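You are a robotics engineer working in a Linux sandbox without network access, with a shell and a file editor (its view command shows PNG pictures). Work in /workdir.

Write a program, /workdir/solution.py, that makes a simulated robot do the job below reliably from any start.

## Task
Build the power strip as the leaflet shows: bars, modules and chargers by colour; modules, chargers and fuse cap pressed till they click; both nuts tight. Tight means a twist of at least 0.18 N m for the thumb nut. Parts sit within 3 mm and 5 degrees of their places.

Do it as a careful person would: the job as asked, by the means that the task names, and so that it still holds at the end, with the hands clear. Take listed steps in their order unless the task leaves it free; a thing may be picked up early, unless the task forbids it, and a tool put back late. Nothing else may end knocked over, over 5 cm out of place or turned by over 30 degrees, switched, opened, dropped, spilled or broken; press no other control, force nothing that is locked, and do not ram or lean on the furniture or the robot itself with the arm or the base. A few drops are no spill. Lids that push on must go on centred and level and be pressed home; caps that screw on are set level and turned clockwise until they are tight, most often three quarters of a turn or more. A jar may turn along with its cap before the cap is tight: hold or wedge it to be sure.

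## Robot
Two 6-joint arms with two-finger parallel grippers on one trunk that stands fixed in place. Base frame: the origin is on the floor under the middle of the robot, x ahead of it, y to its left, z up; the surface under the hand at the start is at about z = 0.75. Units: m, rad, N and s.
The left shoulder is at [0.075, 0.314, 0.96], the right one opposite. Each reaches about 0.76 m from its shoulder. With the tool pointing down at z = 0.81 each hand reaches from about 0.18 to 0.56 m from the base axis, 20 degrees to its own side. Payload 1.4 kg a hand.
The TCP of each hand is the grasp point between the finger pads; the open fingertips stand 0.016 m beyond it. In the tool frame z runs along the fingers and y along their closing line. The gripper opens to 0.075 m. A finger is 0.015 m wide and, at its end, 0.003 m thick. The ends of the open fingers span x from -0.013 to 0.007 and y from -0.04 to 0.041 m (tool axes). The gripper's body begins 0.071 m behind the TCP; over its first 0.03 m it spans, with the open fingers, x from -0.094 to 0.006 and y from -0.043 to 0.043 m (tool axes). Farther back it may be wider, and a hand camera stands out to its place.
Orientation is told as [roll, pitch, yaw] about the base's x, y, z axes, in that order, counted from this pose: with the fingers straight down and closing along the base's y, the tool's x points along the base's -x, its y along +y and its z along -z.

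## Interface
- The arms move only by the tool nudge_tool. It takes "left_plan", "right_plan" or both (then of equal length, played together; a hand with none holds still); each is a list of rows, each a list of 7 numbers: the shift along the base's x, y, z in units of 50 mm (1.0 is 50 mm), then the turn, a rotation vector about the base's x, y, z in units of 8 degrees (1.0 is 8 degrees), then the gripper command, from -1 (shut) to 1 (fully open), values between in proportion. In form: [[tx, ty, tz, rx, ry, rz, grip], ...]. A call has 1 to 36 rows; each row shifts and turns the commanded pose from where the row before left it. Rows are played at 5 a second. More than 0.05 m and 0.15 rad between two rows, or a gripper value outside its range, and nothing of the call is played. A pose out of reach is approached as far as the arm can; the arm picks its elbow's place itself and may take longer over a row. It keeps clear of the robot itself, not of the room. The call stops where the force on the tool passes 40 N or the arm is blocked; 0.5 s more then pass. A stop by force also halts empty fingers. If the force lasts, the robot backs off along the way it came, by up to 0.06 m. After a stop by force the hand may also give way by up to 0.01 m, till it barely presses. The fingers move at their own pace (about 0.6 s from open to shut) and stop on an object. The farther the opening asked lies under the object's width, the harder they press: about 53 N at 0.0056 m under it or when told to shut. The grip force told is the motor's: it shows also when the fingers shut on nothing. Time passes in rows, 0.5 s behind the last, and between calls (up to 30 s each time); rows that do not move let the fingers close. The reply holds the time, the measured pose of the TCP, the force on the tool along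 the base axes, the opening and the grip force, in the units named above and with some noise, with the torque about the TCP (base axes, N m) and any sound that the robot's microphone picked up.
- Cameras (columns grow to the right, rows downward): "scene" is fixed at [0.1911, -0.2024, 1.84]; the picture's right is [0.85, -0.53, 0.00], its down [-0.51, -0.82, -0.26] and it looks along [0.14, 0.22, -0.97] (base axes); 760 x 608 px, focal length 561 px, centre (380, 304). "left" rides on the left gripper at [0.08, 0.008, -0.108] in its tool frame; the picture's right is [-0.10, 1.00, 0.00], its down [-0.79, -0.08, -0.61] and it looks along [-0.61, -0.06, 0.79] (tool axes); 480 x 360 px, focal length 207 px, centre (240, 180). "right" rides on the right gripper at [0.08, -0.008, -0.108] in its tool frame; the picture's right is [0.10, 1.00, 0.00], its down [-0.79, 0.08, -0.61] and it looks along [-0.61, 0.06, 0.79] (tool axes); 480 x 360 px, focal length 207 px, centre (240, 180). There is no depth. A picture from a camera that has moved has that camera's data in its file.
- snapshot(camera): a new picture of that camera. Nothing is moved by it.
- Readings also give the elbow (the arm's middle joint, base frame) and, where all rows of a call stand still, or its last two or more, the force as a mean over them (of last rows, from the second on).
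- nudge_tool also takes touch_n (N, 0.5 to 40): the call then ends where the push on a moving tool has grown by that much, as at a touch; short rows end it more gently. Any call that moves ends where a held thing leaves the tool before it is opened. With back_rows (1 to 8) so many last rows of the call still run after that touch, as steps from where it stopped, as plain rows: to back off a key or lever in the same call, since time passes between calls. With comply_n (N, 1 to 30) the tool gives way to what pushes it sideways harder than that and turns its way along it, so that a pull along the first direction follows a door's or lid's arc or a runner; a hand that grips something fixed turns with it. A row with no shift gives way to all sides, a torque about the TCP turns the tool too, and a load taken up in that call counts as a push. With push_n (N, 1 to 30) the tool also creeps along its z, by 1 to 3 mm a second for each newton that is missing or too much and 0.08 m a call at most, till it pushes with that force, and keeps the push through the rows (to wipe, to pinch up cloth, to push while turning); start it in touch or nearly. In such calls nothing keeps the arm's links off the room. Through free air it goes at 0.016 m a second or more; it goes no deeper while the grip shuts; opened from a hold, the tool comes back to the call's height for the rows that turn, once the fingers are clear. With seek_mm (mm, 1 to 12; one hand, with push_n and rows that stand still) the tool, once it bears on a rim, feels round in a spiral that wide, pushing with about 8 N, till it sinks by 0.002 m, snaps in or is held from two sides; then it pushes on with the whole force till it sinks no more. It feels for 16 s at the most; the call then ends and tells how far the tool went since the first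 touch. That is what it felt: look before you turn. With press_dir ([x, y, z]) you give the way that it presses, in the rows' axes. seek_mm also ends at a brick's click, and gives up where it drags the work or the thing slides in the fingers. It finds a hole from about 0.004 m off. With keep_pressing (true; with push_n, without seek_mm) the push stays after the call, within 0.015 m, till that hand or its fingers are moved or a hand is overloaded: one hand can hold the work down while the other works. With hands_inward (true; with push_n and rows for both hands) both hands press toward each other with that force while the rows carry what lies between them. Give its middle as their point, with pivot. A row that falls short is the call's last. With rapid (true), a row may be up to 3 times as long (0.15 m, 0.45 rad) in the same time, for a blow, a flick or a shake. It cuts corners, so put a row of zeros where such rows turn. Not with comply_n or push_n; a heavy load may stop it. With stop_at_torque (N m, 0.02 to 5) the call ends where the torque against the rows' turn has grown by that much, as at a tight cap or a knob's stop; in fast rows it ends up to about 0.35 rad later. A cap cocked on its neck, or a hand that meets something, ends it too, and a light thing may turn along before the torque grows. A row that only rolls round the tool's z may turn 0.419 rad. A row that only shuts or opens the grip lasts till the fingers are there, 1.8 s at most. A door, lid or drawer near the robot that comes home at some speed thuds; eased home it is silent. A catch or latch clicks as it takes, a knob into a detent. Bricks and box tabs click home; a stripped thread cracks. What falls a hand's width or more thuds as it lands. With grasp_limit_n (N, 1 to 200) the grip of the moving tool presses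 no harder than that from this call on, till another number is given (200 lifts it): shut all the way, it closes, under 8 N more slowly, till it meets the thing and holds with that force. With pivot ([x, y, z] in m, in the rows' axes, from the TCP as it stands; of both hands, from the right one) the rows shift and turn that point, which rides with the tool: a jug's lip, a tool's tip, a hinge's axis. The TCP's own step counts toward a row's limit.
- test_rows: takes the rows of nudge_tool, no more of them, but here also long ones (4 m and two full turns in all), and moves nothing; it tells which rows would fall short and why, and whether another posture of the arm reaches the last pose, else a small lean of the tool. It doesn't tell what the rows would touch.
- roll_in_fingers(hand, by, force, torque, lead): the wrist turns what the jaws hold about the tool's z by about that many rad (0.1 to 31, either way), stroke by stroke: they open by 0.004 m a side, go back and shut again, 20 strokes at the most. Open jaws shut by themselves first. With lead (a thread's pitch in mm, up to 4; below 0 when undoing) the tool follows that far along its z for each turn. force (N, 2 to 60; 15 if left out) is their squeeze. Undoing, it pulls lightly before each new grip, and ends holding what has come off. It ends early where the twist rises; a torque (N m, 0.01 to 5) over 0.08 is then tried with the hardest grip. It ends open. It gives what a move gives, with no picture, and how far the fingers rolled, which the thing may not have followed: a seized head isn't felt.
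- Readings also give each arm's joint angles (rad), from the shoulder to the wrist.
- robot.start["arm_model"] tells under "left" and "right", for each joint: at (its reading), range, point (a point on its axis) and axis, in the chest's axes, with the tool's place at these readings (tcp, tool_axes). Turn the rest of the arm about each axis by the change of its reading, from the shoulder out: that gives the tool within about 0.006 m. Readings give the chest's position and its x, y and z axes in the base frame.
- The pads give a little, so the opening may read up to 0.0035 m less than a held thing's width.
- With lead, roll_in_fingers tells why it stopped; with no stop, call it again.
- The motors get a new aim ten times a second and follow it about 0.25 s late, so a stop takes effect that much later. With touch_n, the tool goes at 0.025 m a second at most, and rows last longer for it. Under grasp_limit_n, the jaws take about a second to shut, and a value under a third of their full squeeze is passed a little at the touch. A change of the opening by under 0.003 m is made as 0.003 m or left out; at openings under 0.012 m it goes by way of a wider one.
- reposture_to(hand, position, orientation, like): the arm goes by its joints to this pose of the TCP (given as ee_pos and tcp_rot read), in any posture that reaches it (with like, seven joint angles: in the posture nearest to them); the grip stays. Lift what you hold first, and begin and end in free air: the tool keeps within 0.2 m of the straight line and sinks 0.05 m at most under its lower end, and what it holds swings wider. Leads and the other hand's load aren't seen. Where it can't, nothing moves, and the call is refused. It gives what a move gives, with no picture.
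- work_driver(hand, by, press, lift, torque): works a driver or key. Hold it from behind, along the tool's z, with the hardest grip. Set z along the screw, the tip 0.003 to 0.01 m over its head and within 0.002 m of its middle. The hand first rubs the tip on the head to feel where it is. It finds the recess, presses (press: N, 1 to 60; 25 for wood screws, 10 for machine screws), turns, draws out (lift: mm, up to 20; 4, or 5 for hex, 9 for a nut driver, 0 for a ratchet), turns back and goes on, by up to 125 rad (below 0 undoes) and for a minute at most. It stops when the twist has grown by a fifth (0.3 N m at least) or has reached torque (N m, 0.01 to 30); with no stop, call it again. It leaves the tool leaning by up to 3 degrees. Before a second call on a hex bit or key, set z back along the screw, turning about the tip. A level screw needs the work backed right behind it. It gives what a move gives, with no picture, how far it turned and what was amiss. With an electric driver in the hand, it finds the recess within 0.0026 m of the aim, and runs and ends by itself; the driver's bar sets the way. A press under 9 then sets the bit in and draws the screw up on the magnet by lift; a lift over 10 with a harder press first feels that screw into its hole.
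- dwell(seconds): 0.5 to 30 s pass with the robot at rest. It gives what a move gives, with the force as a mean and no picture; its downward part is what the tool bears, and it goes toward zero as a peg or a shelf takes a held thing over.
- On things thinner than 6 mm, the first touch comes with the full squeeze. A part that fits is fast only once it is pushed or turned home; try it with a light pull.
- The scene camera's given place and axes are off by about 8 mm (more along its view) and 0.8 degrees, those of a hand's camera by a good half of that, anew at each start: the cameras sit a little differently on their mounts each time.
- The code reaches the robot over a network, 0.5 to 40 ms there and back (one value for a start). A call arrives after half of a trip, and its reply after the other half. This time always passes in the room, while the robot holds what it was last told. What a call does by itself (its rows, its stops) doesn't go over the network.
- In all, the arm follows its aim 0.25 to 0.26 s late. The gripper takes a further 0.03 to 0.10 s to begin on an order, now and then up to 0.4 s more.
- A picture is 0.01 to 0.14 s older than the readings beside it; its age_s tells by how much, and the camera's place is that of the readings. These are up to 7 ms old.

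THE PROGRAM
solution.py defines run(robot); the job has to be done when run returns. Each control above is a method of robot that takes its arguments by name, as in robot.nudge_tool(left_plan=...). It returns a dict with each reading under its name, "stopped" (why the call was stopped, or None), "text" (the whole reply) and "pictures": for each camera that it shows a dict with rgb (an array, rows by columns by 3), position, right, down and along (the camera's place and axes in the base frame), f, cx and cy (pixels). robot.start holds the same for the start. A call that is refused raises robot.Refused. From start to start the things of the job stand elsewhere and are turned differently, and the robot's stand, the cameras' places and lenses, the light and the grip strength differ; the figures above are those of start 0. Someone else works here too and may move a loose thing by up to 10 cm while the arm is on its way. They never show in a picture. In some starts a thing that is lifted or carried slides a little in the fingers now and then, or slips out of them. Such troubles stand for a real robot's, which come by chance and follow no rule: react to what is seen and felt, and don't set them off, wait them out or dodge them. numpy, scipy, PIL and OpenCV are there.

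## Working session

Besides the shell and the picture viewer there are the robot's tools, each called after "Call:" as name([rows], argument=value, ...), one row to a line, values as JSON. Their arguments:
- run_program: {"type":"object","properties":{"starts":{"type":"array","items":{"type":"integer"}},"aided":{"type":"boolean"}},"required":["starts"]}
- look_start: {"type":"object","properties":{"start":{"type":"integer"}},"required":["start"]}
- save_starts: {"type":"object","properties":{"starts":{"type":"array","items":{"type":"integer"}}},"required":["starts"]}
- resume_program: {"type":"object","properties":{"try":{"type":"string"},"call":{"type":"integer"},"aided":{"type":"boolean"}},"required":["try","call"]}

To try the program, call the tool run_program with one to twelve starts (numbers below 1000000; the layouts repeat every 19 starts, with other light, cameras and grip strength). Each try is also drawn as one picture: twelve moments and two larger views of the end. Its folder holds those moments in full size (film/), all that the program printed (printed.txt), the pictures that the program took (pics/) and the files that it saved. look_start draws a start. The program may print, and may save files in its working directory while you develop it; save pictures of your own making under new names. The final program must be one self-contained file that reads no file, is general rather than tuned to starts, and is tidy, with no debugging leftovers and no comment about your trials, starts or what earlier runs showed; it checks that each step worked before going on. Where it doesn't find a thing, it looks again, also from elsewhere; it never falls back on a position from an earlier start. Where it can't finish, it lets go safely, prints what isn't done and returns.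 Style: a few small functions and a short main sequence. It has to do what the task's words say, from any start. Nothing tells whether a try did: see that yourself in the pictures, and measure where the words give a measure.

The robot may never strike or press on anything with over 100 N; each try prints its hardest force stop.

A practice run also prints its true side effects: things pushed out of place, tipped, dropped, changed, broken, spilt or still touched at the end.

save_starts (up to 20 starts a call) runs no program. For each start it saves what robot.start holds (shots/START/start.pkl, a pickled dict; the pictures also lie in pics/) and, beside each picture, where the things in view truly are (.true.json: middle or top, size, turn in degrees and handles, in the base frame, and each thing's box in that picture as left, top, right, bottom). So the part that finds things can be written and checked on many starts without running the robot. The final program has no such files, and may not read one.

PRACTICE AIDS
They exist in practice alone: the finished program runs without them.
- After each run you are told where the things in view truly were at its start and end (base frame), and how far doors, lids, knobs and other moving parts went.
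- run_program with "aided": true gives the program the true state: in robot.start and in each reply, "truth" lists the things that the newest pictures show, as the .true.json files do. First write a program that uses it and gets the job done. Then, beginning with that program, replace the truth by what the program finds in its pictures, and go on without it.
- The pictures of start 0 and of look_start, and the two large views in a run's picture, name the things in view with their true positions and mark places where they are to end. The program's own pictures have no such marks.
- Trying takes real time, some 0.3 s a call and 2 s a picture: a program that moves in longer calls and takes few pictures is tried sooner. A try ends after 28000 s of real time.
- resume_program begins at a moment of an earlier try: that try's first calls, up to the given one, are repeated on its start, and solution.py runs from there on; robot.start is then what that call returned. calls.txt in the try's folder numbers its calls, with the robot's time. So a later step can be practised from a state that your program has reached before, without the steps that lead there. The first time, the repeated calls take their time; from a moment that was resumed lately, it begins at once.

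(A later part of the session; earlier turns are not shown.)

Call:
run_program(starts=[99,104], aided=true)

```text
start 99: the program ran to its end; ended at 251 s after 174 calls; force stops 0; side effects: none; picture: runs/037_start99/film.png
truly, at the start (base frame, m): strip chassis middle [0.384, 0.123, 0.784], turned -88.0 degrees; brown bus bar middle [0.496, 0.312, 0.761], turned -87.0 degrees; green bus bar middle [0.529, 0.314, 0.761], turned -87.0 degrees; blue bus bar middle [0.463, 0.31, 0.761], turned -87.0 degrees; module deck middle [0.56, -0.044, 0.766], turned -86.0 degrees; face plate middle [0.276, 0.113, 0.764], turned -84.0 degrees; end block middle [0.258, -0.125, 0.76], turned 9.0 degrees; end block middle [0.323, -0.195, 0.76], turned -4.0 degrees; fuse module middle [0.318, 0.441, 0.766], turned -169.0 degrees; lamp module middle [0.325, 0.373, 0.765], turned -92.0 degrees; white socket module middle [0.219, 0.55, 0.764], turned 151.0 degrees; red socket module middle [0.399, 0.367, 0.764], turned -81.0 degrees; blue socket module middle [0.246, 0.394, 0.764], turned -170.0 degrees; usb module middle [0.471, 0.631, 0.764], turned -97.0 degrees; thumb nut middle [0.436, -0.174, 0.758], turned -150.0 degrees; thumb nut middle [0.278, -0.32, 0.758], turned 65.0 degrees
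truly, at the end (base frame, m): strip chassis middle [0.384, 0.123, 0.784], turned -88.0 degrees; brown bus bar middle [0.496, 0.312, 0.761], turned -87.0 degrees; green bus bar middle [0.529, 0.314, 0.761], turned -87.0 degrees; blue bus bar middle [0.463, 0.31, 0.761], turned -87.0 degrees; module deck middle [0.56, -0.044, 0.766], turned -86.0 degrees; face plate middle [0.276, 0.113, 0.764], turned -84.0 degrees; end block middle [0.258, -0.125, 0.76], turned 9.0 degrees; end block middle [0.323, -0.195, 0.76], turned -4.0 degrees; cartridge fuse middle [0.398, 0.457, 0.769], turned -87.0 degrees; fuse module middle [0.318, 0.441, 0.766], turned -169.0 degrees; lamp module middle [0.325, 0.373, 0.765], turned -92.0 degrees; white socket module middle [0.219, 0.55, 0.764], turned 151.0 degrees; red socket module middle [0.399, 0.367, 0.764], turned -81.0 degrees; blue socket module middle [0.246, 0.394, 0.764], turned -170.0 degrees; usb module middle [0.471, 0.631, 0.764], turned -97.0 degrees; thumb nut middle [0.436, -0.174, 0.758], turned -150.0 degrees

start 104: the program ran to its end; ended at 245 s after 170 calls; force stops 0; side effects: none; picture: runs/037_start104/film.png
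truly, at the start (base frame, m): strip chassis middle [0.476, 0.035, 0.784], turned -87.0 degrees; brown bus bar middle [0.596, 0.212, 0.761], turned -87.0 degrees; green bus bar middle [0.636, 0.21, 0.761], turned -87.0 degrees; blue bus bar middle [0.563, 0.21, 0.761], turned -87.0 degrees; module deck middle [0.624, -0.187, 0.766], turned -91.0 degrees; face plate middle [0.373, 0.015, 0.764], turned -87.0 degrees; end block middle [0.377, -0.221, 0.76], turned -59.0 degrees; end block middle [0.372, -0.405, 0.76], turned -64.0 degrees; cartridge fuse middle [0.498, 0.357, 0.769], turned -87.0 degrees; fuse module middle [0.387, 0.356, 0.766], turned -93.0 degrees; lamp module middle [0.425, 0.292, 0.765], turned -88.0 degrees; white socket module middle [0.442, 0.433, 0.764], turned 121.0 degrees; red socket module middle [0.505, 0.311, 0.765], turned 74.0 degrees; blue socket module middle [0.355, 0.273, 0.764], turned -95.0 degrees; usb module middle [0.573, 0.496, 0.764], turned 81.0 degrees; thumb nut middle [0.542, -0.282, 0.758], turned 87.0 degrees
truly, at the end (base frame, m): strip chassis middle [0.476, 0.035, 0.784], turned -87.0 degrees; brown bus bar middle [0.596, 0.212, 0.761], turned -87.0 degrees; green bus bar middle [0.636, 0.21, 0.761], turned -87.0 degrees; blue bus bar middle [0.563, 0.21, 0.761], turned -87.0 degrees; module deck middle [0.624, -0.187, 0.766], turned -91.0 degrees; face plate middle [0.373, 0.015, 0.764], turned -87.0 degrees; end block middle [0.377, -0.221, 0.76], turned -59.0 degrees; end block middle [0.372, -0.405, 0.76], turned -64.0 degrees; cartridge fuse middle [0.498, 0.357, 0.769], turned -87.0 degrees; fuse module middle [0.387, 0.356, 0.766], turned -93.0 degrees; lamp module middle [0.425, 0.292, 0.765],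 turned -88.0 degrees; white socket module middle [0.442, 0.433, 0.764], turned 121.0 degrees; red socket module middle [0.505, 0.311, 0.765], turned 74.0 degrees; blue socket module middle [0.355, 0.273, 0.764], turned -95.0 degrees; usb module middle [0.573, 0.496, 0.764], turned 81.0 degrees; thumb nut middle [0.542, -0.282, 0.758], turned 87.0 degrees
```

```bash
cd /workdir && grep -h "SPOT\|PITCH" runs/037_*/log.txt | cut -c1-170; diff -rq src /tmp/src_036
```

```text
SPOT (np.float64(0.3), np.float64(-0.49)) -90
PITCH 0 model 16.0 roll -0.0 [(21.4, 0.1), (19.6, 2.6), (19.4, 3.6), (18.9, 6.3)]
PITCH -10 model 16.5 roll 0.0 [(22.3, 0.6), (20.3, 2.2), (20.0, 1.4), (19.8, 5.5)]
PITCH -20 model 16.5 roll 0.0 [(20.6, 1.1), (20.3, 3.8), (20.2, 4.0), (19.8, 6.8)]
PITCH -25 model 16.3 roll -0.0 [(21.6, 0.7), (20.7, 3.0), (20.6, 2.6), (20.3, 4.4)]
PITCH -30 model 16.0 roll 0.2 [(20.3, 2.7), (20.2, 1.4), (20.1, 2.2), (19.4, 6.6)]
PITCH -35 model 15.6 roll -0.4 [(20.0, 1.4), (20.0, 2.0), (19.8, 2.2), (19.7, 4.2)]
PITCH -40 model 15.0 roll 0.1 [(26.4, 0.2), (25.2, -0.1), (22.7, 1.5), (22.8, 4.5)]
PITCH -45 model 14.4 roll 0.2 [(35.8, 0.7), (33.1, 0.1), (32.0, 1.5), (31.6, 4.1)]
PITCH -50 model 17.3 roll -0.2 [(43.6, -0.1), (41.1, -0.4), (41.3, 1.8), (41.2, 4.3)]
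PITCH 0 model 16.0 roll 0.0 [(21.3, -0.7), (19.4, 1.0), (19.1, 3.6), (18.9, 5.6)]
PITCH 20 model 17.3 roll 0.1 [(27.8, 0.3), (24.8, 1.0), (22.3, -0.5), (20.8, 4.9)]
PITCH 40 model 16.4 roll -0.1 [(26.6, 0.8), (24.7, 0.4), (22.1, 0.7), (20.1, 4.1)]
PITCH 50 model 15.1 roll 0.3 [(22.8, -0.4), (19.5, 1.2), (17.9, 1.9), (17.2, 5.8)]
PITCH 0 model 16.1 roll -0.1 [(24.7, 1.1), (22.1, -0.1), (19.9, 0.6), (19.4, 5.1)]
SPOT (np.float64(0.3), np.float64(-0.51)) 45
PITCH 0 model 16.1 roll -0.2 [(21.4, 1.1), (19.9, 2.0), (19.7, 3.1), (19.4, 6.3)]
PITCH -10 model 16.6 roll -0.3 [(24.7, 0.8), (21.8, 0.6), (20.4, 3.9), (20.1, 4.8)]
PITCH -20 model 16.6 roll -0.3 [(21.4, 0.4), (20.4, 3.7), (20.1, 3.9), (19.9, 5.7)]
PITCH -25 model 16.3 roll -0.1 [(21.4, 0.7), (20.4, 2.5), (20.1, 2.7), (19.6, 4.1)]
PITCH -30 model 16.0 roll -0.2 [(21.8, 1.6), (19.9, 1.3), (19.6, 3.0), (19.4, 4.5)]
PITCH -35 model 15.6 roll 0.4 [(19.6, 2.1), (19.1, 2.6), (19.0, 3.8), (18.7, 4.5)]
PITCH -40 model 15.0 roll 0.2 [(25.6, 1.5), (21.7, -0.2), (21.5, 2.5), (21.3, 5.5)]
PITCH -45 model 14.3 roll 0.1 [(31.1, 0.6), (30.6, 2.9), (30.4, 2.9), (30.2, 4.9)]
PITCH -50 model 17.0 roll 0.1 [(40.3, -0.6), (39.1, 0.3), (38.7, 2.7), (38.5, 5.5)]
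PITCH 0 model 16.0 roll -0.1 [(24.1, -0.5), (21.5, 1.3), (20.0, 2.3), (19.7, 4.7)]
PITCH 20 model 17.3 roll 0.2 [(24.3, 0.7), (21.6, 1.5), (21.4, 4.0), (21.1, 5.9)]
PITCH 40 model 16.4 roll -0.1 [(24.0, 0.9), (21.4, 0.3), (19.7, 3.3), (19.4, 4.1)]
PITCH 50 model 15.1 roll 0.2 [(18.4, 1.2), (18.1, 2.4), (17.6, 2.9), (17.4, 5.2)]
PITCH 0 model 16.1 roll -0.2 [(24.7, 0.0), (21.8, -1.0), (20.0, 2.5), (19.6, 4.1)]
```

```bash
cd /workdir && wc -l src/*.py && cat src/a_geo.py src/b_shape.py src/c_parts.py
```

```text
  102 src/a_geo.py
   66 src/b_shape.py
   97 src/c_parts.py
  183 src/d_view.py
   54 src/dbg.py
  147 src/e_arm.py
  157 src/f_world.py
   94 src/g_motion.py
  200 src/h_find.py
  169 src/i_plan.py
   99 src/j_survey.py
  410 src/k_skills.py
   50 src/y_job.py
   11 src/z_final.py
   15 src/z_main.py
 1854 total
import time  #D
from contextlib import contextmanager
from functools import lru_cache
from itertools import product, repeat

import cv2
import numpy as np
from scipy import fft
from scipy.spatial import ConvexHull
from scipy.spatial.transform import Rotation

MM, DEG = 1e-3, np.pi / 180
TABLE = 0.75
X, Y, Z = np.eye(3)


# ---------------------------------------------------------------- poses

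def turn(vector):
    return cv2.Rodrigues(np.array(vector, float))[0]


def turn_vector(matrix):
    return Rotation.from_matrix(matrix).as_rotvec()


def pose(place=(0, 0, 0), axes=np.eye(3)):
    T = np.eye(4)
    T[:3, :3], T[:3, 3] = axes, place
    return T


def turned(axis, degrees):
    return pose(axes=turn(axis * degrees * DEG))


def shifted(x=0.0, y=0.0, z=0.0):
    """A shift given in millimetres."""
    return pose(np.array([x, y, z]) * MM)


def inv(T):
    return pose(-T[:3, :3].T @ T[:3, 3], T[:3, :3].T)


def apply(T, points):
    return points @ T[:3, :3].T + T[:3, 3]


def apply_each(poses, points):
    return points @ poses[:, :3, :3].transpose(0, 2, 1) + poses[:, None, :3, 3]


def moved(T, step):
    """T shifted by step[:3] and turned about its own origin by step[3:], along the parent's axes."""
    return pose(T[:3, 3] + step[:3], turn(step[3:]) @ T[:3, :3] if len(step) > 3 else T[:3, :3])


def many_moved(T, steps):
    poses = np.tile(T, (len(steps), 1, 1))
    poses[:, :3, 3] += steps[:, :3]
    poses[:, :3, :3] = Rotation.from_rotvec(steps[:, 3:]).as_matrix() @ T[:3, :3]
    return poses


def gap(T, origin):
    """The step that moves origin to T."""
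    return np.r_[T[:3, 3] - origin[:3, 3], turn_vector(T[:3, :3] @ origin[:3, :3].T)]


def size(v):
    return np.linalg.norm(v, axis=-1)


def unit(v):
    return v / np.maximum(size(v), 1e-12)[..., None]


def heading(v):
    return np.arctan2(v[1], v[0]) / DEG


def cross_matrix(v):
    return np.array([[0, -v[2], v[1]], [v[2], 0, -v[0]], [-v[1], v[0], 0]])


def carried(origin, place):
    """How a step of a frame at origin moves a frame at place that rides on it."""
    matrix = np.eye(6)
    matrix[:3, 3:] = cross_matrix(origin[:3, 3] - place[:3, 3])
    return matrix


def both(axes):
    return np.kron(np.eye(2), axes)


def doubt(mm, degrees):
    """Standard deviations of a pose."""
    return np.r_[np.ones(3) * mm * MM, np.ones(3) * degrees * DEG]


# ---------------------------------------------------------------- shapes

class Shape:
    """Convex solids, each (corners in mm, colour, edge radius), with sample points on their edges."""

    def __init__(self, solids, spacing=2.0, least=1):
        self.solids = [corners * MM for corners, _, _ in solids]
        self.corners, self.body = np.vstack(self.solids), max(self.solids, key=lambda solid: np.ptp(solid, axis=0).prod())
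        self.colours = np.array([COLOURS[colour] for _, colour, _ in solids])
        self.matt = np.array([colour not in ("chrome", "brass", "hole") for _, colour, _ in solids])
        planes, rows, self.first, offset = [], [], [], 0
        for index, (corners, colour, radius) in enumerate(solids):
            hull = ConvexHull(corners * MM)
            printed = np.ptp(corners, axis=0).min() < 0.15
            self.first.append(sum(map(len, planes)))
            planes.append(np.unique(hull.equations.round(7), axis=0))
            for a, b in {(a, b) for a, near in enumerate(hull.neighbors) for b in near if a < b}:
                na, nb = hull.equations[a, :3], hull.equations[b, :3]
                i, j = np.intersect1d(hull.simplices[a], hull.simplices[b])
                if na @ nb > 0.9999 or colour == "shade" or (colour == "gleam" and corners[i, 0] == corners[j, 0]) or (printed and i < len(corners) / 2):
                    continue
                count = int(max(least, round(size(corners[i] - corners[j]) / spacing)))
                rows += [[offset + i, offset + j, (k + 0.5) / count, index, radius * MM, *na, *nb] for k in range(count)]
            offset += len(corners)
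        self.planes = np.vstack(planes).astype(np.float32)
        rows = np.array(rows)
        self.ends, self.part = rows[:, :2].astype(int), rows[:, 2:3]
        start, end = self.corners[self.ends.T]
        self.points, self.tangents = start + (end - start) * self.part, unit(end - start)
        self.owner, self.radius = rows[:, 3].astype(int), rows[:, 4:5]
        self.faces, self.lines = rows[:, 5:].reshape(-1, 2, 3), self.ends @ [len(self.corners), 1]
        self.low, self.high = self.corners.min(0), self.corners.max(0)

    def cast(self, T, rays):
        """Depth and solid first met by each camera ray, with the shape at T in the camera's frame."""
        normals = self.planes[:, :3] @ T[:3, :3].T.astype(np.float32)
        height = (normals @ T[:3, 3] - self.planes[:, 3]).astype(np.float32)
        slope = normals @ rays.T.astype(np.float32) + np.float32(1e-12)
        depth = height[:, None] / slope
        enter = np.maximum.reduceat(np.where(slope < 0, depth, 0), self.first)
        leave = np.minimum.reduceat(np.where(slope > 0, depth, 9), self.first)
        enter[(enter >= leave) | (enter <= 0)] = 9
        return enter.min(0), enter.argmin(0)


def prism(outline, z0, z1, colour, at=(0, 0), radius=0.0):
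    outline = np.array(outline, float) + at
    return np.vstack([np.c_[outline, np.full(len(outline), z)] for z in (z0, z1)]), colour, radius


def oblong(length, width, corner=0.0):
    signs = np.array([[1, 1], [-1, 1], [-1, -1], [1, -1]])
    angles = np.linspace(0, 90, 4) * DEG if corner else [0]
    return [s * [length / 2 - corner, width / 2 - corner] + corner * np.array([np.cos(a + k * np.pi / 2), np.sin(a + k * np.pi / 2)])
            for k, s in enumerate(signs) for a in angles]


def disc(diameter, sides=16):
    angles = np.arange(sides) * 2 * np.pi / sides
    return np.c_[np.cos(angles), np.sin(angles)] * diameter / 2


def decal(outline, z, colour, at=(0, 0)):
    return prism(outline, z, z + 0.1, colour, at)


COLOURS = {
    "slate": (0.43, 0.44, 0.45), "black": (0.24, 0.24, 0.25), "hole": (0.05, 0.05, 0.05), "grey": (0.60, 0.61, 0.63),
    "silver": (0.95, 0.96, 0.97), "white": (1.05, 1.05, 1.05), "brown": (0.50, 0.33, 0.23), "green": (0.28, 0.60, 0.35),
    "blue": (0.26, 0.43, 0.79), "red": (0.86, 0.29, 0.26), "tan": (0.66, 0.46, 0.29), "brass": (0.64, 0.53, 0.26),
    "orange": (1.06, 0.62, 0.30), "yellow": (0.91, 0.73, 0.22), "chrome": (0.7, 0.7, 0.7), "paper": (0.8, 0.8, 0.76),
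    "gleam": (0.58, 0.50, 0.27), "shade": (0.18, 0.18, 0.15)}
BARS = {"brown": -19, "green": 0, "blue": 19}
BAYS = {"black": -125, "grey": -75, "white": -25, "red": 25, "blue": 75, "green": 125}
CHARGERS = ("white", "red", "blue")
ENDS = (-1, 1)
STUD, STUD_TOP = 172, 69


def chassis_solids():
    solids = [prism(oblong(390, 74), 2, 8, "slate")]
    for end in ENDS:
        solids += [prism(oblong(43.5, 57.5), 8, 28, "black", (end * 168.2, 0)),
                   prism(disc(5.1, 12), 28, STUD_TOP, "chrome", (end * STUD, 0))]
    for colour, y in BARS.items():
        solids.append(decal(oblong(200, 6.2), 8, colour, (0, y)))
        solids += [prism(oblong(12, 3), 8, 19, colour, (end * 135.3, y + side * 3.8)) for end in ENDS for side in ENDS]
    return solids


def bar_solids(colour):
    return [prism(oblong(289, 3), -9, 9, "brass", radius=1), prism(oblong(220, 3.2), -5.4, 5.4, colour)]


def deck_solids():
    solids = [prism(oblong(380, 56, 4), 0, 5, "tan")]
    for end in ENDS:
        solids += [decal(disc(6.2, 12), 5, "hole", (end * STUD, 0)), prism(oblong(299, 2), 5, 9, "tan", (0, end * 23.5)),
                   prism(oblong(2, 45), 5, 9, "tan", (end * 148.5, 0))]
    solids += [prism(oblong(5, 45), 5, 9, "tan", (x, 0)) for x in range(-100, 101, 50)]
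    return solids + [decal(oblong(42.5, 42.5), 5, colour, (x, 0)) for colour, x in BAYS.items()]


def module_solids(colour):
    labels = [decal(oblong(15, 4.4), 28, "grey", (0, 16.1 * end)) for end in ENDS]
    tops = {"black": [prism(disc(13.6), 28, 32, "black"), decal(disc(7.4, 12), 32, "hole"), *labels],
            "grey": [prism(oblong(15.6, 23.7), 28, 30.5, "red")],
            "green": [decal(oblong(4.6, 12.4), 28, "hole", (8 * end, 0)) for end in ENDS]}
    slots = [decal(oblong(7, 2.4), 28, "hole", (0, 6.35 * end)) for end in ENDS]
    body = [prism(oblong(44, 44), 0, 8, colour, radius=0.5), prism(oblong(40, 40, 3), 8, 28, colour, radius=0.5)]
    return body + tops.get(colour, slots)


def plate_solids():
    solids = [prism(oblong(8.7, 41.3), 0, 4, "silver", (x, 0)) for x in range(-100, 101, 50)]
    for end in ENDS:
        outline = [p for p in oblong(380, 58, 4) if p[0] * end > 0] + [(end * 145.65, side * 29) for side in ENDS]
        solids += [prism(outline, 0, 4, "silver"), decal(disc(6.2, 12), 4, "slate", (end * STUD, 0)),
                   prism(oblong(291.3, 8.35), 0, 4, "silver", (0, end * 24.825))]
    return solids


def nut_solids():
    return [prism(disc(28.8, 8), 3.3, 17, "black"), decal(disc(6.2, 12), 17, "hole"), prism(disc(8, 12), 0, 3.3, "brass")]


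def charger_solids(colour):
    blades = [prism(oblong(6.3, 1.5), -16, 0, "chrome", (0, 6.35 * end)) for end in ENDS]
    return [prism(oblong(22, 33, 4), 0, 44, colour, radius=1.5), decal(oblong(5, 12.5), 44, "hole"), *blades]


def holder_solids(length, width, height, holes):
    tabs = [prism(oblong(12, 14), 0, 2, "grey", (end * (length / 2 + 6), 0)) for end in ENDS]
    return [prism(oblong(length, width, 4), 0, height, "grey"), *tabs] + [decal(disc(17), height, "black", (x, 0)) for x in holes]


def finger_solids(side):
    rings = [[(x, side * y, z) for x in xy[:2] for y in xy[2:]] for z, *xy in FINGER_LEVELS]
    return [(np.array(a + b), "black", 0) for a, b in zip(rings, rings[1:])]


# Levels of a finger: z, then x of its far and near edge, then y of its inner and outer face.
FINGER_LEVELS = np.array([(-69, -72, 5, 4, 25.3), (-51.3, -65, 6.9, 3.3, 23.8), (-12.1, -29, 6.5, 0.9, 7.6), (15, -4.2, 6.3, 0.2, 2.7)])
SHAPES = {name: Shape(solids) for name, solids in {
    "chassis": chassis_solids(), "deck": deck_solids(), "face plate": plate_solids(),
    **{colour + " bar": bar_solids(colour) for colour in BARS},
    **{colour + " module": module_solids(colour) for colour in BAYS},
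    **{colour + " charger": charger_solids(colour) for colour in CHARGERS},
    "end block": [prism(oblong(34, 56, 4), 0, 20, "orange", radius=0.7), decal(disc(6.2, 12), 20, "hole")],
    "thumb nut": nut_solids(),
    "fuse": [prism(disc(6, 12), 6, 26, "paper"), prism(disc(6.3, 12), 0, 6, "chrome"), prism(disc(6.3, 12), 26, 32, "chrome")],
    "fuse cap": [prism(disc(20.3, 24), 0, 24, "yellow", radius=0.5)],
    "leaflet": [prism(oblong(200 - x, 428), 1.73 * x, 1.73 * x + 26, "paper", (100 + x / 2, 0)) for x in range(0, 170, 15)],
    "leaflet foot": [prism(oblong(3, 428), 0, 3, "grey", (x, 0)) for x in (-4, 4)],
    "fuse holder": holder_solids(30, 26, 12, []), "charger holder": holder_solids(174, 40, 20, [-58, 0, 58])}.items()}
# Over the dark chassis, a bar shows only by its gleaming edge.
SHADED_BAR = Shape([prism(oblong(289, 3), -9, 9, "shade")] + [prism(oblong(289, 3), 9 * end, 9.1 * end, "gleam") for end in ENDS], 4, 12)
FINGERS = {side: Shape(finger_solids(side)) for side in ENDS}
PALM = Shape([prism(oblong(100, 90), -125, -66, "black", (-44, 0))])
FINGER_OUTLINE = np.array([(-44.8, 2.1, -29.1), (-16.7, 0.2, 1.2), (-4.2, 0.2, 15.05), (6.05, 0.33, 15), (6.3, 2.73, 14.95),
                           (6.5, 7.63, -12.2), (6.9, 23.75, -51.4), (4.1, 25.3, -66.5)]) * MM
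```

```bash
cd /workdir && cat src/e_arm.py src/f_world.py src/g_motion.py
```

```text
# ---------------------------------------------------------------- arms

DOWN = pose(axes=np.diag([-1.0, 1.0, -1.0]))
UPPER_ARM, FOREARM, ELBOW_BEND, WRIST = 0.264, np.hypot(0.245, 0.06), np.arctan2(0.06, 0.245), 0.074
WRIST_TO_TOOL = np.array([0.044, 0, 0.1663])
JOINT_LOW, JOINT_HIGH = np.array([[-2.0, -1.0, 0.45, -1.535, -1.535, -2.059], [2.0, 2.059, 2.75, 1.535, 1.535, 2.059]])
FRICTION, STIFFNESS = np.array([0.13, 0.35, 0.3, 0.25, 0.25, 0.27]) * DEG, np.array([80, 80, 80, 10, 10, 10])
OPEN = 0.075


def forward(side, q):
    """Tool pose for the joint angles, which all count about the base's positive axes when the tool hangs down."""
    elbow, pitch = q[1] + q[2] - ELBOW_BEND, q[1] + q[2] + q[3] - np.pi
    out = 0.02 + UPPER_ARM * np.sin(q[1]) + FOREARM * np.sin(elbow) - WRIST * np.sin(pitch)
    up = UPPER_ARM * np.cos(q[1]) + FOREARM * np.cos(elbow) - WRIST * np.cos(pitch)
    axes = turn(Z * q[0]) @ turn(Y * pitch) @ turn(X * q[4]) @ turn(Z * q[5]) @ DOWN[:3, :3]
    return pose(axes @ WRIST_TO_TOOL + [0.06 + out * np.cos(q[0]), 0.3 * side + out * np.sin(q[0]), 0.96 + up], axes)


def backward(side, T):
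    """Joint angles for one or many tool poses; beyond its reach the arm comes out stretched."""
    wrist = T[..., :3, 3] - T[..., :3, :3] @ WRIST_TO_TOOL - [0.06, 0.3 * side, 0.96]
    heading = np.arctan2(wrist[..., 1], wrist[..., 0])
    cos, sin, axes = np.cos(heading)[..., None], np.sin(heading)[..., None], T[..., :3, :3] @ DOWN[:3, :3]
    ahead, left = cos * axes[..., 0, :] + sin * axes[..., 1, :], cos * axes[..., 1, :] - sin * axes[..., 0, :]
    pitch = np.arctan2(ahead[..., 2], axes[..., 2, 2])
    out, up = size(wrist[..., :2]) - 0.02 + WRIST * np.sin(pitch), wrist[..., 2] + WRIST * np.cos(pitch)
    bend = np.arccos(np.clip((out ** 2 + up ** 2 - UPPER_ARM ** 2 - FOREARM ** 2) / (2 * UPPER_ARM * FOREARM), -1, 0.996))
    shoulder = np.arctan2(out, up) - np.arctan2(FOREARM * np.sin(bend), UPPER_ARM + FOREARM * np.cos(bend))
    return np.stack([heading, shoulder, bend + ELBOW_BEND, pitch - shoulder - bend - ELBOW_BEND + np.pi,
                     np.arcsin(np.clip(-left[..., 2], -1, 1)), np.arctan2(left[..., 0], left[..., 1])], -1)


def joint_room(q):
    return np.minimum(q - JOINT_LOW, JOINT_HIGH - q).min(-1)


def hand_pose(place, yaw=0.0, pitch=0.0, roll=0.0):
    """Fingers down, then pitched so that they point away from the camera's side, then turned; in degrees."""
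    return pose(place) @ turned(Z, yaw) @ turned(X, roll) @ turned(Y, -pitch) @ DOWN


class Arm:
    """An arm's readings, and its estimated errors: of its base, joint zeros, sag, play and tool, and a passing rest."""
    ERRORS = np.r_[doubt((3, 5, 6), 0.6), np.array([0.6, 0.8, 0.8, 3.5, 1.5, 1.8, 0.5, 0.5, 0.5, 0.05]) * DEG,
                   doubt((0.7, 0.7, 2), 0.3), doubt(0.9, 0.2)]

    def __init__(self, name, start):
        self.name, self.side = name, 1 if name == "left" else -1
        self.error, self.play, self.q, self.slot = np.zeros(len(self.ERRORS)), 0.0, np.zeros(6), None
        self.read(start)
        picture = start["pictures"][name]
        axes = Rotation.from_matrix(np.c_[picture["right"], picture["down"], picture["along"]]).as_matrix()
        self.mount = inv(self.reading) @ pose(picture["position"], axes)
        self.aim, self.trim, self.opening, self.held, self.held_width = self.reading, np.zeros(6), OPEN, None, 0.0

    def read(self, reply):
        axes = Rotation.from_euler("xyz", reply[self.name + "_tcp_rot"]).as_matrix()
        self.reading = pose(reply[self.name + "_ee_pos"], axes) @ DOWN
        q = backward(self.side, self.reading)
        self.play, self.q = np.clip(self.play + (q[0] - self.q[0]) / (0.15 * DEG), -1, 1), q
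        self.width = reply[self.name + "_gripper_width"]
        self.force = np.array(reply.get(self.name + "_mean force", reply[self.name + "_ft_force"]))
        self.torque = np.array(reply[self.name + "_ft_torque"])

    def bent(self, q, e):
        """How far the joints truly stand from their readings."""
        q1, q2, q3, q4 = np.moveaxis(q[..., 1:5], -1, 0)
        return e[6:12] + np.stack(np.broadcast_arrays(-(0.12 * DEG + e[15]) * self.play, DEG + e[12] * (np.sin(q1) - 0.7), 0,
                                                      (0.7 * DEG + e[13]) * np.sin(q1 + q2 + q3), -(0.9 * DEG + e[14]) * np.sin(q4), 0), -1)

    def base(self, e):
        foot = pose([0.06, 0.3 * self.side, 0.92])
        return moved(foot, np.r_[0, 0, 0, e[3:6] - Y * 1.2 * DEG]) @ inv(foot)

    def shift(self, q, e, sense):
        """The shift that offsets most of the wrist's error; it fades as the elbow straightens."""
        full = e[:3] + X * 0.21 * e[9]
        out = full[0] * np.cos(q[..., 0]) + full[1] * np.sin(q[..., 0])
        most = 0.017 * (q[..., 2] - ELBOW_BEND - sense * np.sign(out) * 4 * DEG)
        return full * np.clip(most / (np.abs(out) + 1e-9), 0, 1)[..., None]

    def where(self, q=None, error=None):
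        """Where the tool truly is at these joint readings."""
        q, e = self.q if q is None else q, self.error if error is None else error
        T = self.base(e) @ forward(self.side, q + self.bent(q, e)) @ moved(np.eye(4), e[16:22])
        return moved(T, e[22:] + np.r_[self.shift(q, e, 1), 0, 0, 0])

    def joints_for(self, poses):
        """The joint readings at which the tool truly has this pose, or each of these."""
        e, poses = self.error, np.array(poses)
        poses[..., :3, 3] -= e[22:25]
        poses[..., :3, :3] = turn(-e[25:]) @ poses[..., :3, :3]
        poses = inv(self.base(e)) @ poses @ inv(moved(np.eye(4), e[16:22]))
        poses[..., :3, 3] -= self.shift(backward(self.side, poses), e, -1)
        q = backward(self.side, poses)
        return q - self.bent(q - self.bent(q, e), e)

    def strain(self, wrench):
        """How far the soft joints must be aimed ahead for the tool to exert this force and torque."""
        return np.array([gap(forward(self.side, self.q + 1e-5 * e), forward(self.side, self.q)) for e in np.eye(6)]) / 1e-5 @ wrench / STIFFNESS

    def felt_aim(self):
        """Where the motors aim, to judge by their effort."""
        return forward(self.side, self.q - self.strain(np.r_[self.force, self.torque]))

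    def slopes(self, count):
        slopes, here = np.zeros((6, count)), self.where()
        nudged = np.array([self.where(error=self.error + 1e-5 * e) for e in np.eye(len(self.error))])
        spins = nudged[:, :3, :3] @ here[:3, :3].T
        slopes[:, self.slot] = np.c_[nudged[:, :3, 3] - here[:3, 3], spins[:, [2, 0, 1], [1, 2, 0]]].T / 1e-5
        return slopes

    def absorb(self, step):
        self.error = self.error + step

    def hand(self):
        """The gripper's shapes in the tool's frame."""
        return [(PALM, np.eye(4))] + [(FINGERS[side], pose(Y * side * self.width / 2)) for side in ENDS]


def finger_edges(view, width, mount):
    counts = (size(np.diff(FINGER_OUTLINE, axis=0)) / MM).astype(int) + 2
    pairs = list(zip(FINGER_OUTLINE, FINGER_OUTLINE[1:], counts))
    points = np.vstack([a + (b - a) * (np.arange(n)[:, None] + 0.5) / n for a, b, n in pairs]) + Y * width / 2
    tangents = np.vstack([np.tile(b - a, (n, 1)) for a, b, n in pairs])
    points, tangents = np.vstack([points, points * [1, -1, 1]]), np.vstack([-tangents, tangents * [1, -1, 1]])
    across = unit(np.cross(apply(inv(mount), points), tangents @ mount[:3, :3])[:, :2])
    return Edges(view, points, across, np.tile([0.5, 0, 0], (len(points), 1)))


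def fit_mount(shots, told):
    """The camera's true place on the hand, from pictures of the fingers at several openings, and how well it fits."""
    spread = doubt(6, 0.5)
    draws = np.random.default_rng(2).normal(size=(4000, 6)) * doubt(6, 0.01)
    poses = np.linalg.inv(many_moved(told, draws))
    mount = inv(poses[np.argmax(sum(finger_edges(view, width, told).scores(poses, 3.0) for view, width in shots))])
    for reach in (6, 5, 4, 3, 2, 2, 1.5, 1.5):
        found = [finger_edges(view, width, mount).offsets(inv(mount), reach) for view, width in shots]
        offset, weight, slope = map(np.concatenate, zip(*found))
        slope = -slope @ both(mount[:3, :3].T) @ carried(mount, np.eye(4))
        weight = 3 * weight / (1 + (3 * offset / reach) ** 2)
        mount = moved(mount, np.linalg.solve(slope.T @ (slope * weight[:, None]) + np.diag(spread ** -2),
                                             slope.T @ (weight * offset) + gap(told, mount) / spread ** 2))
    return mount, np.mean((weight > 0) & (np.abs(offset) < 0.8))


# ---------------------------------------------------------------- what is known

class Part:
    """A thing, with its pose on its parent: the table (None), the chassis or an arm."""

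    def __init__(self, name):
        self.name, self.kind, self.shape = name, name.split()[-1], SHAPES[name]
        self.parent, self.local, self.slot, self.measured_in = None, np.eye(4), None, None
        self.long, self.proof = self.shape.high[0] > 0.06, 0.35 if name.startswith("white") else 0.5
        self.home, self.taken, self.seat, self.failed = None, np.eye(4), None, []
        self.inspected, self.fitted, self.strokes = False, False, 0

    def where(self):
        return self.parent.where() @ self.local if self.parent else self.local

    def tipped(self):
        return abs(self.where()[2, 2]) < 0.5

    def slopes(self, count):
        above = self.parent.where() if self.parent else np.eye(4)
        slopes = carried(above, self.where()) @ self.parent.slopes(count) if self.parent else np.zeros((6, count))
        slopes[:, self.slot] = both(above[:3, :3])
        return slopes

    def absorb(self, step):
        self.local = moved(self.local, step)


class World:
    """A Kalman filter over the errors of both arms and the poses of all parts."""

    def __init__(self, start):
        self.cov, self.parts = np.zeros((0, 0)), []
        self.arms = [self.enrol(Arm(name, start), Arm.ERRORS) for name in ("left", "right")]

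    def enrol(self, item, spread):
        item.slot = len(self.cov) + np.arange(len(spread))
        self.cov = np.pad(self.cov, (0, len(spread)))
        self.cov[item.slot, item.slot] = spread ** 2
        return item

    def add(self, name):
        return self.enrol(Part(name), np.zeros(6))

    def loosen(self, item, spread, keep=1.0):
        """Makes a part's pose, or an arm's passing error, less certain by standard deviations or by a covariance."""
        slot = item.slot[-6:]
        self.cov[slot] *= keep
        self.cov[:, slot] *= keep
        self.cov[np.ix_(slot, slot)] += np.diag(spread ** 2) if spread.ndim == 1 else spread

    def put(self, part, parent, local, spread):
        self.forget(part)
        self.parts.append(part)
        part.parent, part.local = parent, local
        self.loosen(part, spread, keep=0)

    def forget(self, part):
        self.parts = [other for other in self.parts if other is not part]

    def relative(self, part, frame, offset=np.eye(4)):
        """A part's pose seen from a frame (an arm, a part or the table), and its slopes over the filter's state."""
        origin, T, slopes = frame.where() if frame else np.eye(4), part.where(), part.slopes(len(self.cov))
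        if frame:
            slopes = slopes - carried(origin, T) @ frame.slopes(len(self.cov))
        return inv(origin @ offset) @ T, both((origin @ offset)[:3, :3].T) @ slopes

    def attach(self, part, parent, spread):
        change = np.eye(len(self.cov))
        part.local, change[part.slot] = self.relative(part, parent)
        part.parent, part.measured_in, self.cov = parent, None, change @ self.cov @ change.T
        self.loosen(part, spread)

    def correct(self, slopes, information, pull):
        gain = self.cov @ slopes.T @ np.linalg.inv(np.eye(6) + information @ slopes @ self.cov @ slopes.T)
        self.cov = self.cov - gain @ information @ slopes @ self.cov
        self.cov = (self.cov + self.cov.T) / 2
        for item in self.arms + self.parts:
            item.absorb((gain @ pull)[item.slot])

    def expect(self, part, local, spread):
        """Takes in that a part must lie near this pose on its parent."""
        self.correct(np.eye(len(self.cov))[part.slot], np.diag(spread ** -2), gap(local, part.local) / spread ** 2)

    def read(self, reply):
        for arm in self.arms:
            before, force = arm.reading, arm.force
            arm.read(reply)
            way = size(gap(arm.reading, before) * [1, 1, 1, 0.2, 0.2, 0.2]) + abs(arm.force[2] - force[2]) * MM
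            keep = np.exp(-way / 0.08)
            arm.error[-6:] *= keep
            self.loosen(arm, Arm.ERRORS[-6:] * np.sqrt(1 - keep ** 2 + min(way / (5 * MM), 0.3)), keep)

    def saved(self):
        return self.cov.copy(), [arm.error.copy() for arm in self.arms], [(p, p.parent, p.local) for p in self.parts]

    def restore(self, saved):
        self.cov, self.parts = saved[0].copy(), [part for part, _, _ in saved[2]]
        for arm, error in zip(self.arms, saved[1]):
            arm.error = error.copy()
        for part, parent, local in saved[2]:
            part.parent, part.local = parent, local

    def postures(self):
        return [(arm.reading, arm.q, arm.play, arm.width) for arm in self.arms]

    def recall(self, postures):
        """Sets the arms as they stood at another moment, to use a picture from then."""
        for arm, posture in zip(self.arms, postures):
            arm.reading, arm.q, arm.play, arm.width = posture
            arm.error[-6:] = 0
            self.loosen(arm, Arm.ERRORS[-6:], keep=0)

    @contextmanager
    def looking_back(self):
        now = self.postures()
        yield
        self.recall(now)

    def hint(self, arm, part, T, spread):
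        """Takes in that a part shows near T as reckoned by this arm."""
        local, slopes = self.relative(part, arm)
        self.correct(slopes, np.diag(spread ** -2), gap(inv(arm.where()) @ T, local) / spread ** 2)

    def scene(self, camera, without=None):
        """All shapes with their poses in a camera's frame."""
        hands = [(shape, arm.where() @ T) for arm in self.arms for shape, T in arm.hand()]
        return [(shape, inv(camera) @ T) for shape, T in hands + [(p.shape, p.where()) for p in self.parts if p is not without]]

    def see(self, arm, view, part, slips=()):
        """Updates a part from a picture and gives the share of its edges found; None where it is out of sight.

        Slips are covariances of further ways it may have moved, taken on only where they fit the picture clearly better."""
        T, slopes = self.relative(part, arm, arm.mount)
        others = self.scene(arm.where() @ arm.mount, part)
        edges = visible_edges(view, part.shape, T, others)
        if len(edges.points) < min(len(part.shape.points) / 30, 60):
            return None
        spread, own = slopes @ self.cov @ slopes.T, slopes[:, part.slot]
        range_error = T[:3, 3] * size(T[:3, 3]) / view.focal / np.ptp(part.shape.body, axis=0).max()
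        floor = np.diag(doubt(0.12, 0.04) ** 2) + np.pad(np.outer(range_error, range_error), (0, 3))
        steady, share, evidence = fit_shape(view, part.shape, T, spread + floor, others)
        taken = np.zeros(6)
        for slip in slips if share < (0.55 if part.kind == "fuse" else 0.85) else ():
            slipped, other, found = fit_shape(view, part.shape, T, spread + floor + own @ slip @ own.T, others)
            shift = ((view.pixels(apply(slipped, edges.points)) - view.pixels(apply(steady, edges.points))) * edges.across).sum(1)
            if other > share + 0.08 and (part.parent is None or share < part.proof or np.abs(shift).max() > 2):
                share, evidence, taken = other, found, slip
        if share >= part.proof and (part.measured_in is not arm or taken.any()):
            part.measured_in = arm if part.parent is arm else part.measured_in
            self.loosen(part, taken)
            soften = np.linalg.inv(np.eye(6) + evidence[0] @ floor)
            self.correct(slopes, soften @ evidence[0], soften @ evidence[1])
        note("see", arm.name, part.name, len(edges.points), round(share, 2), taken.any(), gap(self.relative(part, arm, arm.mount)[0], T))  #D
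        return share


# ---------------------------------------------------------------- moving

class Trouble(Exception):
    """A step did not work."""


def lerp(start, end, stride, swing=6 * DEG):
    """Poses along the straight way, without its start."""
    step = gap(end, start)
    count = int(max(1, np.ceil(size(step[:3]) / stride), np.ceil(size(step[3:]) / swing)))
    return [moved(start, step * (k + 1) / count) for k in range(count)]


class Rig:
    """The robot together with what is known of its surroundings."""

    def __init__(self, robot):
        self.robot, self.world = robot, World(robot.start)
        self.arms, self.chassis, self.blank = self.world.arms, self.world.add("chassis"), self.world.saved()
        self.heard, self.kit, self.spots = "", [], []

    def other(self, arm):
        return self.arms[arm.side > 0]

    def send(self, arm, steps, **options):
        grip = float(np.clip(2 * arm.opening / OPEN - 1, -1, 1))
        rows = [[*map(float, (step / doubt(50, 8)).round(5)), grip] for step in steps]
        try:
            reply = self.robot.nudge_tool(**{arm.name + "_plan": rows}, **options)
        except self.robot.Refused as refusal:
            arm.aim = arm.felt_aim()
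            raise Trouble(f"a move was refused: {refusal}")
        self.world.read(reply)
        self.heard += reply["text"]
        return reply

    def play(self, arm, aims, rest=1, **options):
        """Sends the arm's aim through these poses, then rests for some rows. Gives why it stopped early, if it did."""
        steps = [gap(b, a) for a, b in zip([arm.aim] + aims, aims)] + [np.zeros(6)] * rest
        arm.aim = ([arm.aim] + aims)[-1]
        for first in range(0, len(steps), 36):
            reply = self.send(arm, steps[first:first + 36], **options)
            if reply["stopped"] or "out of reach" in reply["text"]:
                self.send(arm, [np.zeros(6)] * 2)
                arm.aim, arm.trim = arm.felt_aim(), np.zeros(6)
                break
        played(arm, steps, options, reply)  #D
        other = self.other(arm)
        if "meet the other arm" in reply["text"] and not other.held:
            self.line(other, moved(other.where(), Y * other.side * 0.03))
        return reply["stopped"]

    def follow(self, arm, joints, rest=1, press=0.0, twist=0.0, learn=0.5, **stop):
        """Moves through these joint angles, aiming ahead by what friction takes, a downward push (N) and a clockwise twist (N m).

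        Tells whether it was stopped, which is only to be expected while it pushes."""
        aims, way, strain = [arm.aim], 0, arm.strain(np.r_[-press * Z, -twist * Z])
        for before, q in zip([arm.q, *joints], joints):
            way = np.clip(way + (q - before) / (0.5 * FRICTION), -1, 1)
            aims += lerp(aims[-1], moved(forward(arm.side, q + way * FRICTION + strain), arm.trim), 0.012 if press else 0.049, 0.149)
        stopped = self.play(arm, aims[1:], rest, **stop)
        if stopped and press <= 0:
            raise Trouble("the arm was stopped")
        arm.trim = np.clip(arm.trim + learn * gap(forward(arm.side, joints[-1]), arm.reading), -doubt(20, 5), doubt(20, 5))
        return bool(stopped)

    def line(self, arm, T, stride=0.012, **options):
        self.follow(arm, arm.joints_for(lerp(arm.where(), T, stride)), **options)

    def reach(self, arm, T, tolerance=0.8 * MM):
        """Moves straight to a pose, and corrects what is left."""
        for allowed in tolerance * np.array([1, 1, 1, 1.3, 1.7, 2.5]):
            if size(gap(T, arm.where()) * [1, 1, 0.5, 0.05, 0.05, 0.05]) < allowed:
                return
            self.line(arm, T)
            note("  miss", gap(arm.where(), T))  #D
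        raise Trouble("the hand cannot get there")

    def swing(self, arm, T, rest=1):
        """Moves by the joints."""
        goal = arm.joints_for(T)
        count = int(np.abs((goal - arm.q) * [2, 2, 2, 1.3, 1.3, 1]).max() / 0.12) + 1
        self.follow(arm, np.linspace(arm.q, goal, count + 1)[1:], rest)

    def grip(self, arm, opening, squeeze=200):
        arm.opening = opening
        self.play(arm, [], 2, grasp_limit_n=squeeze)

    def view(self, arm):
        picture = self.robot.snapshot(camera=arm.name)["pictures"][arm.name]
        shot(self, arm, picture)  #D
        return View(picture, arm, self.world.postures())
```

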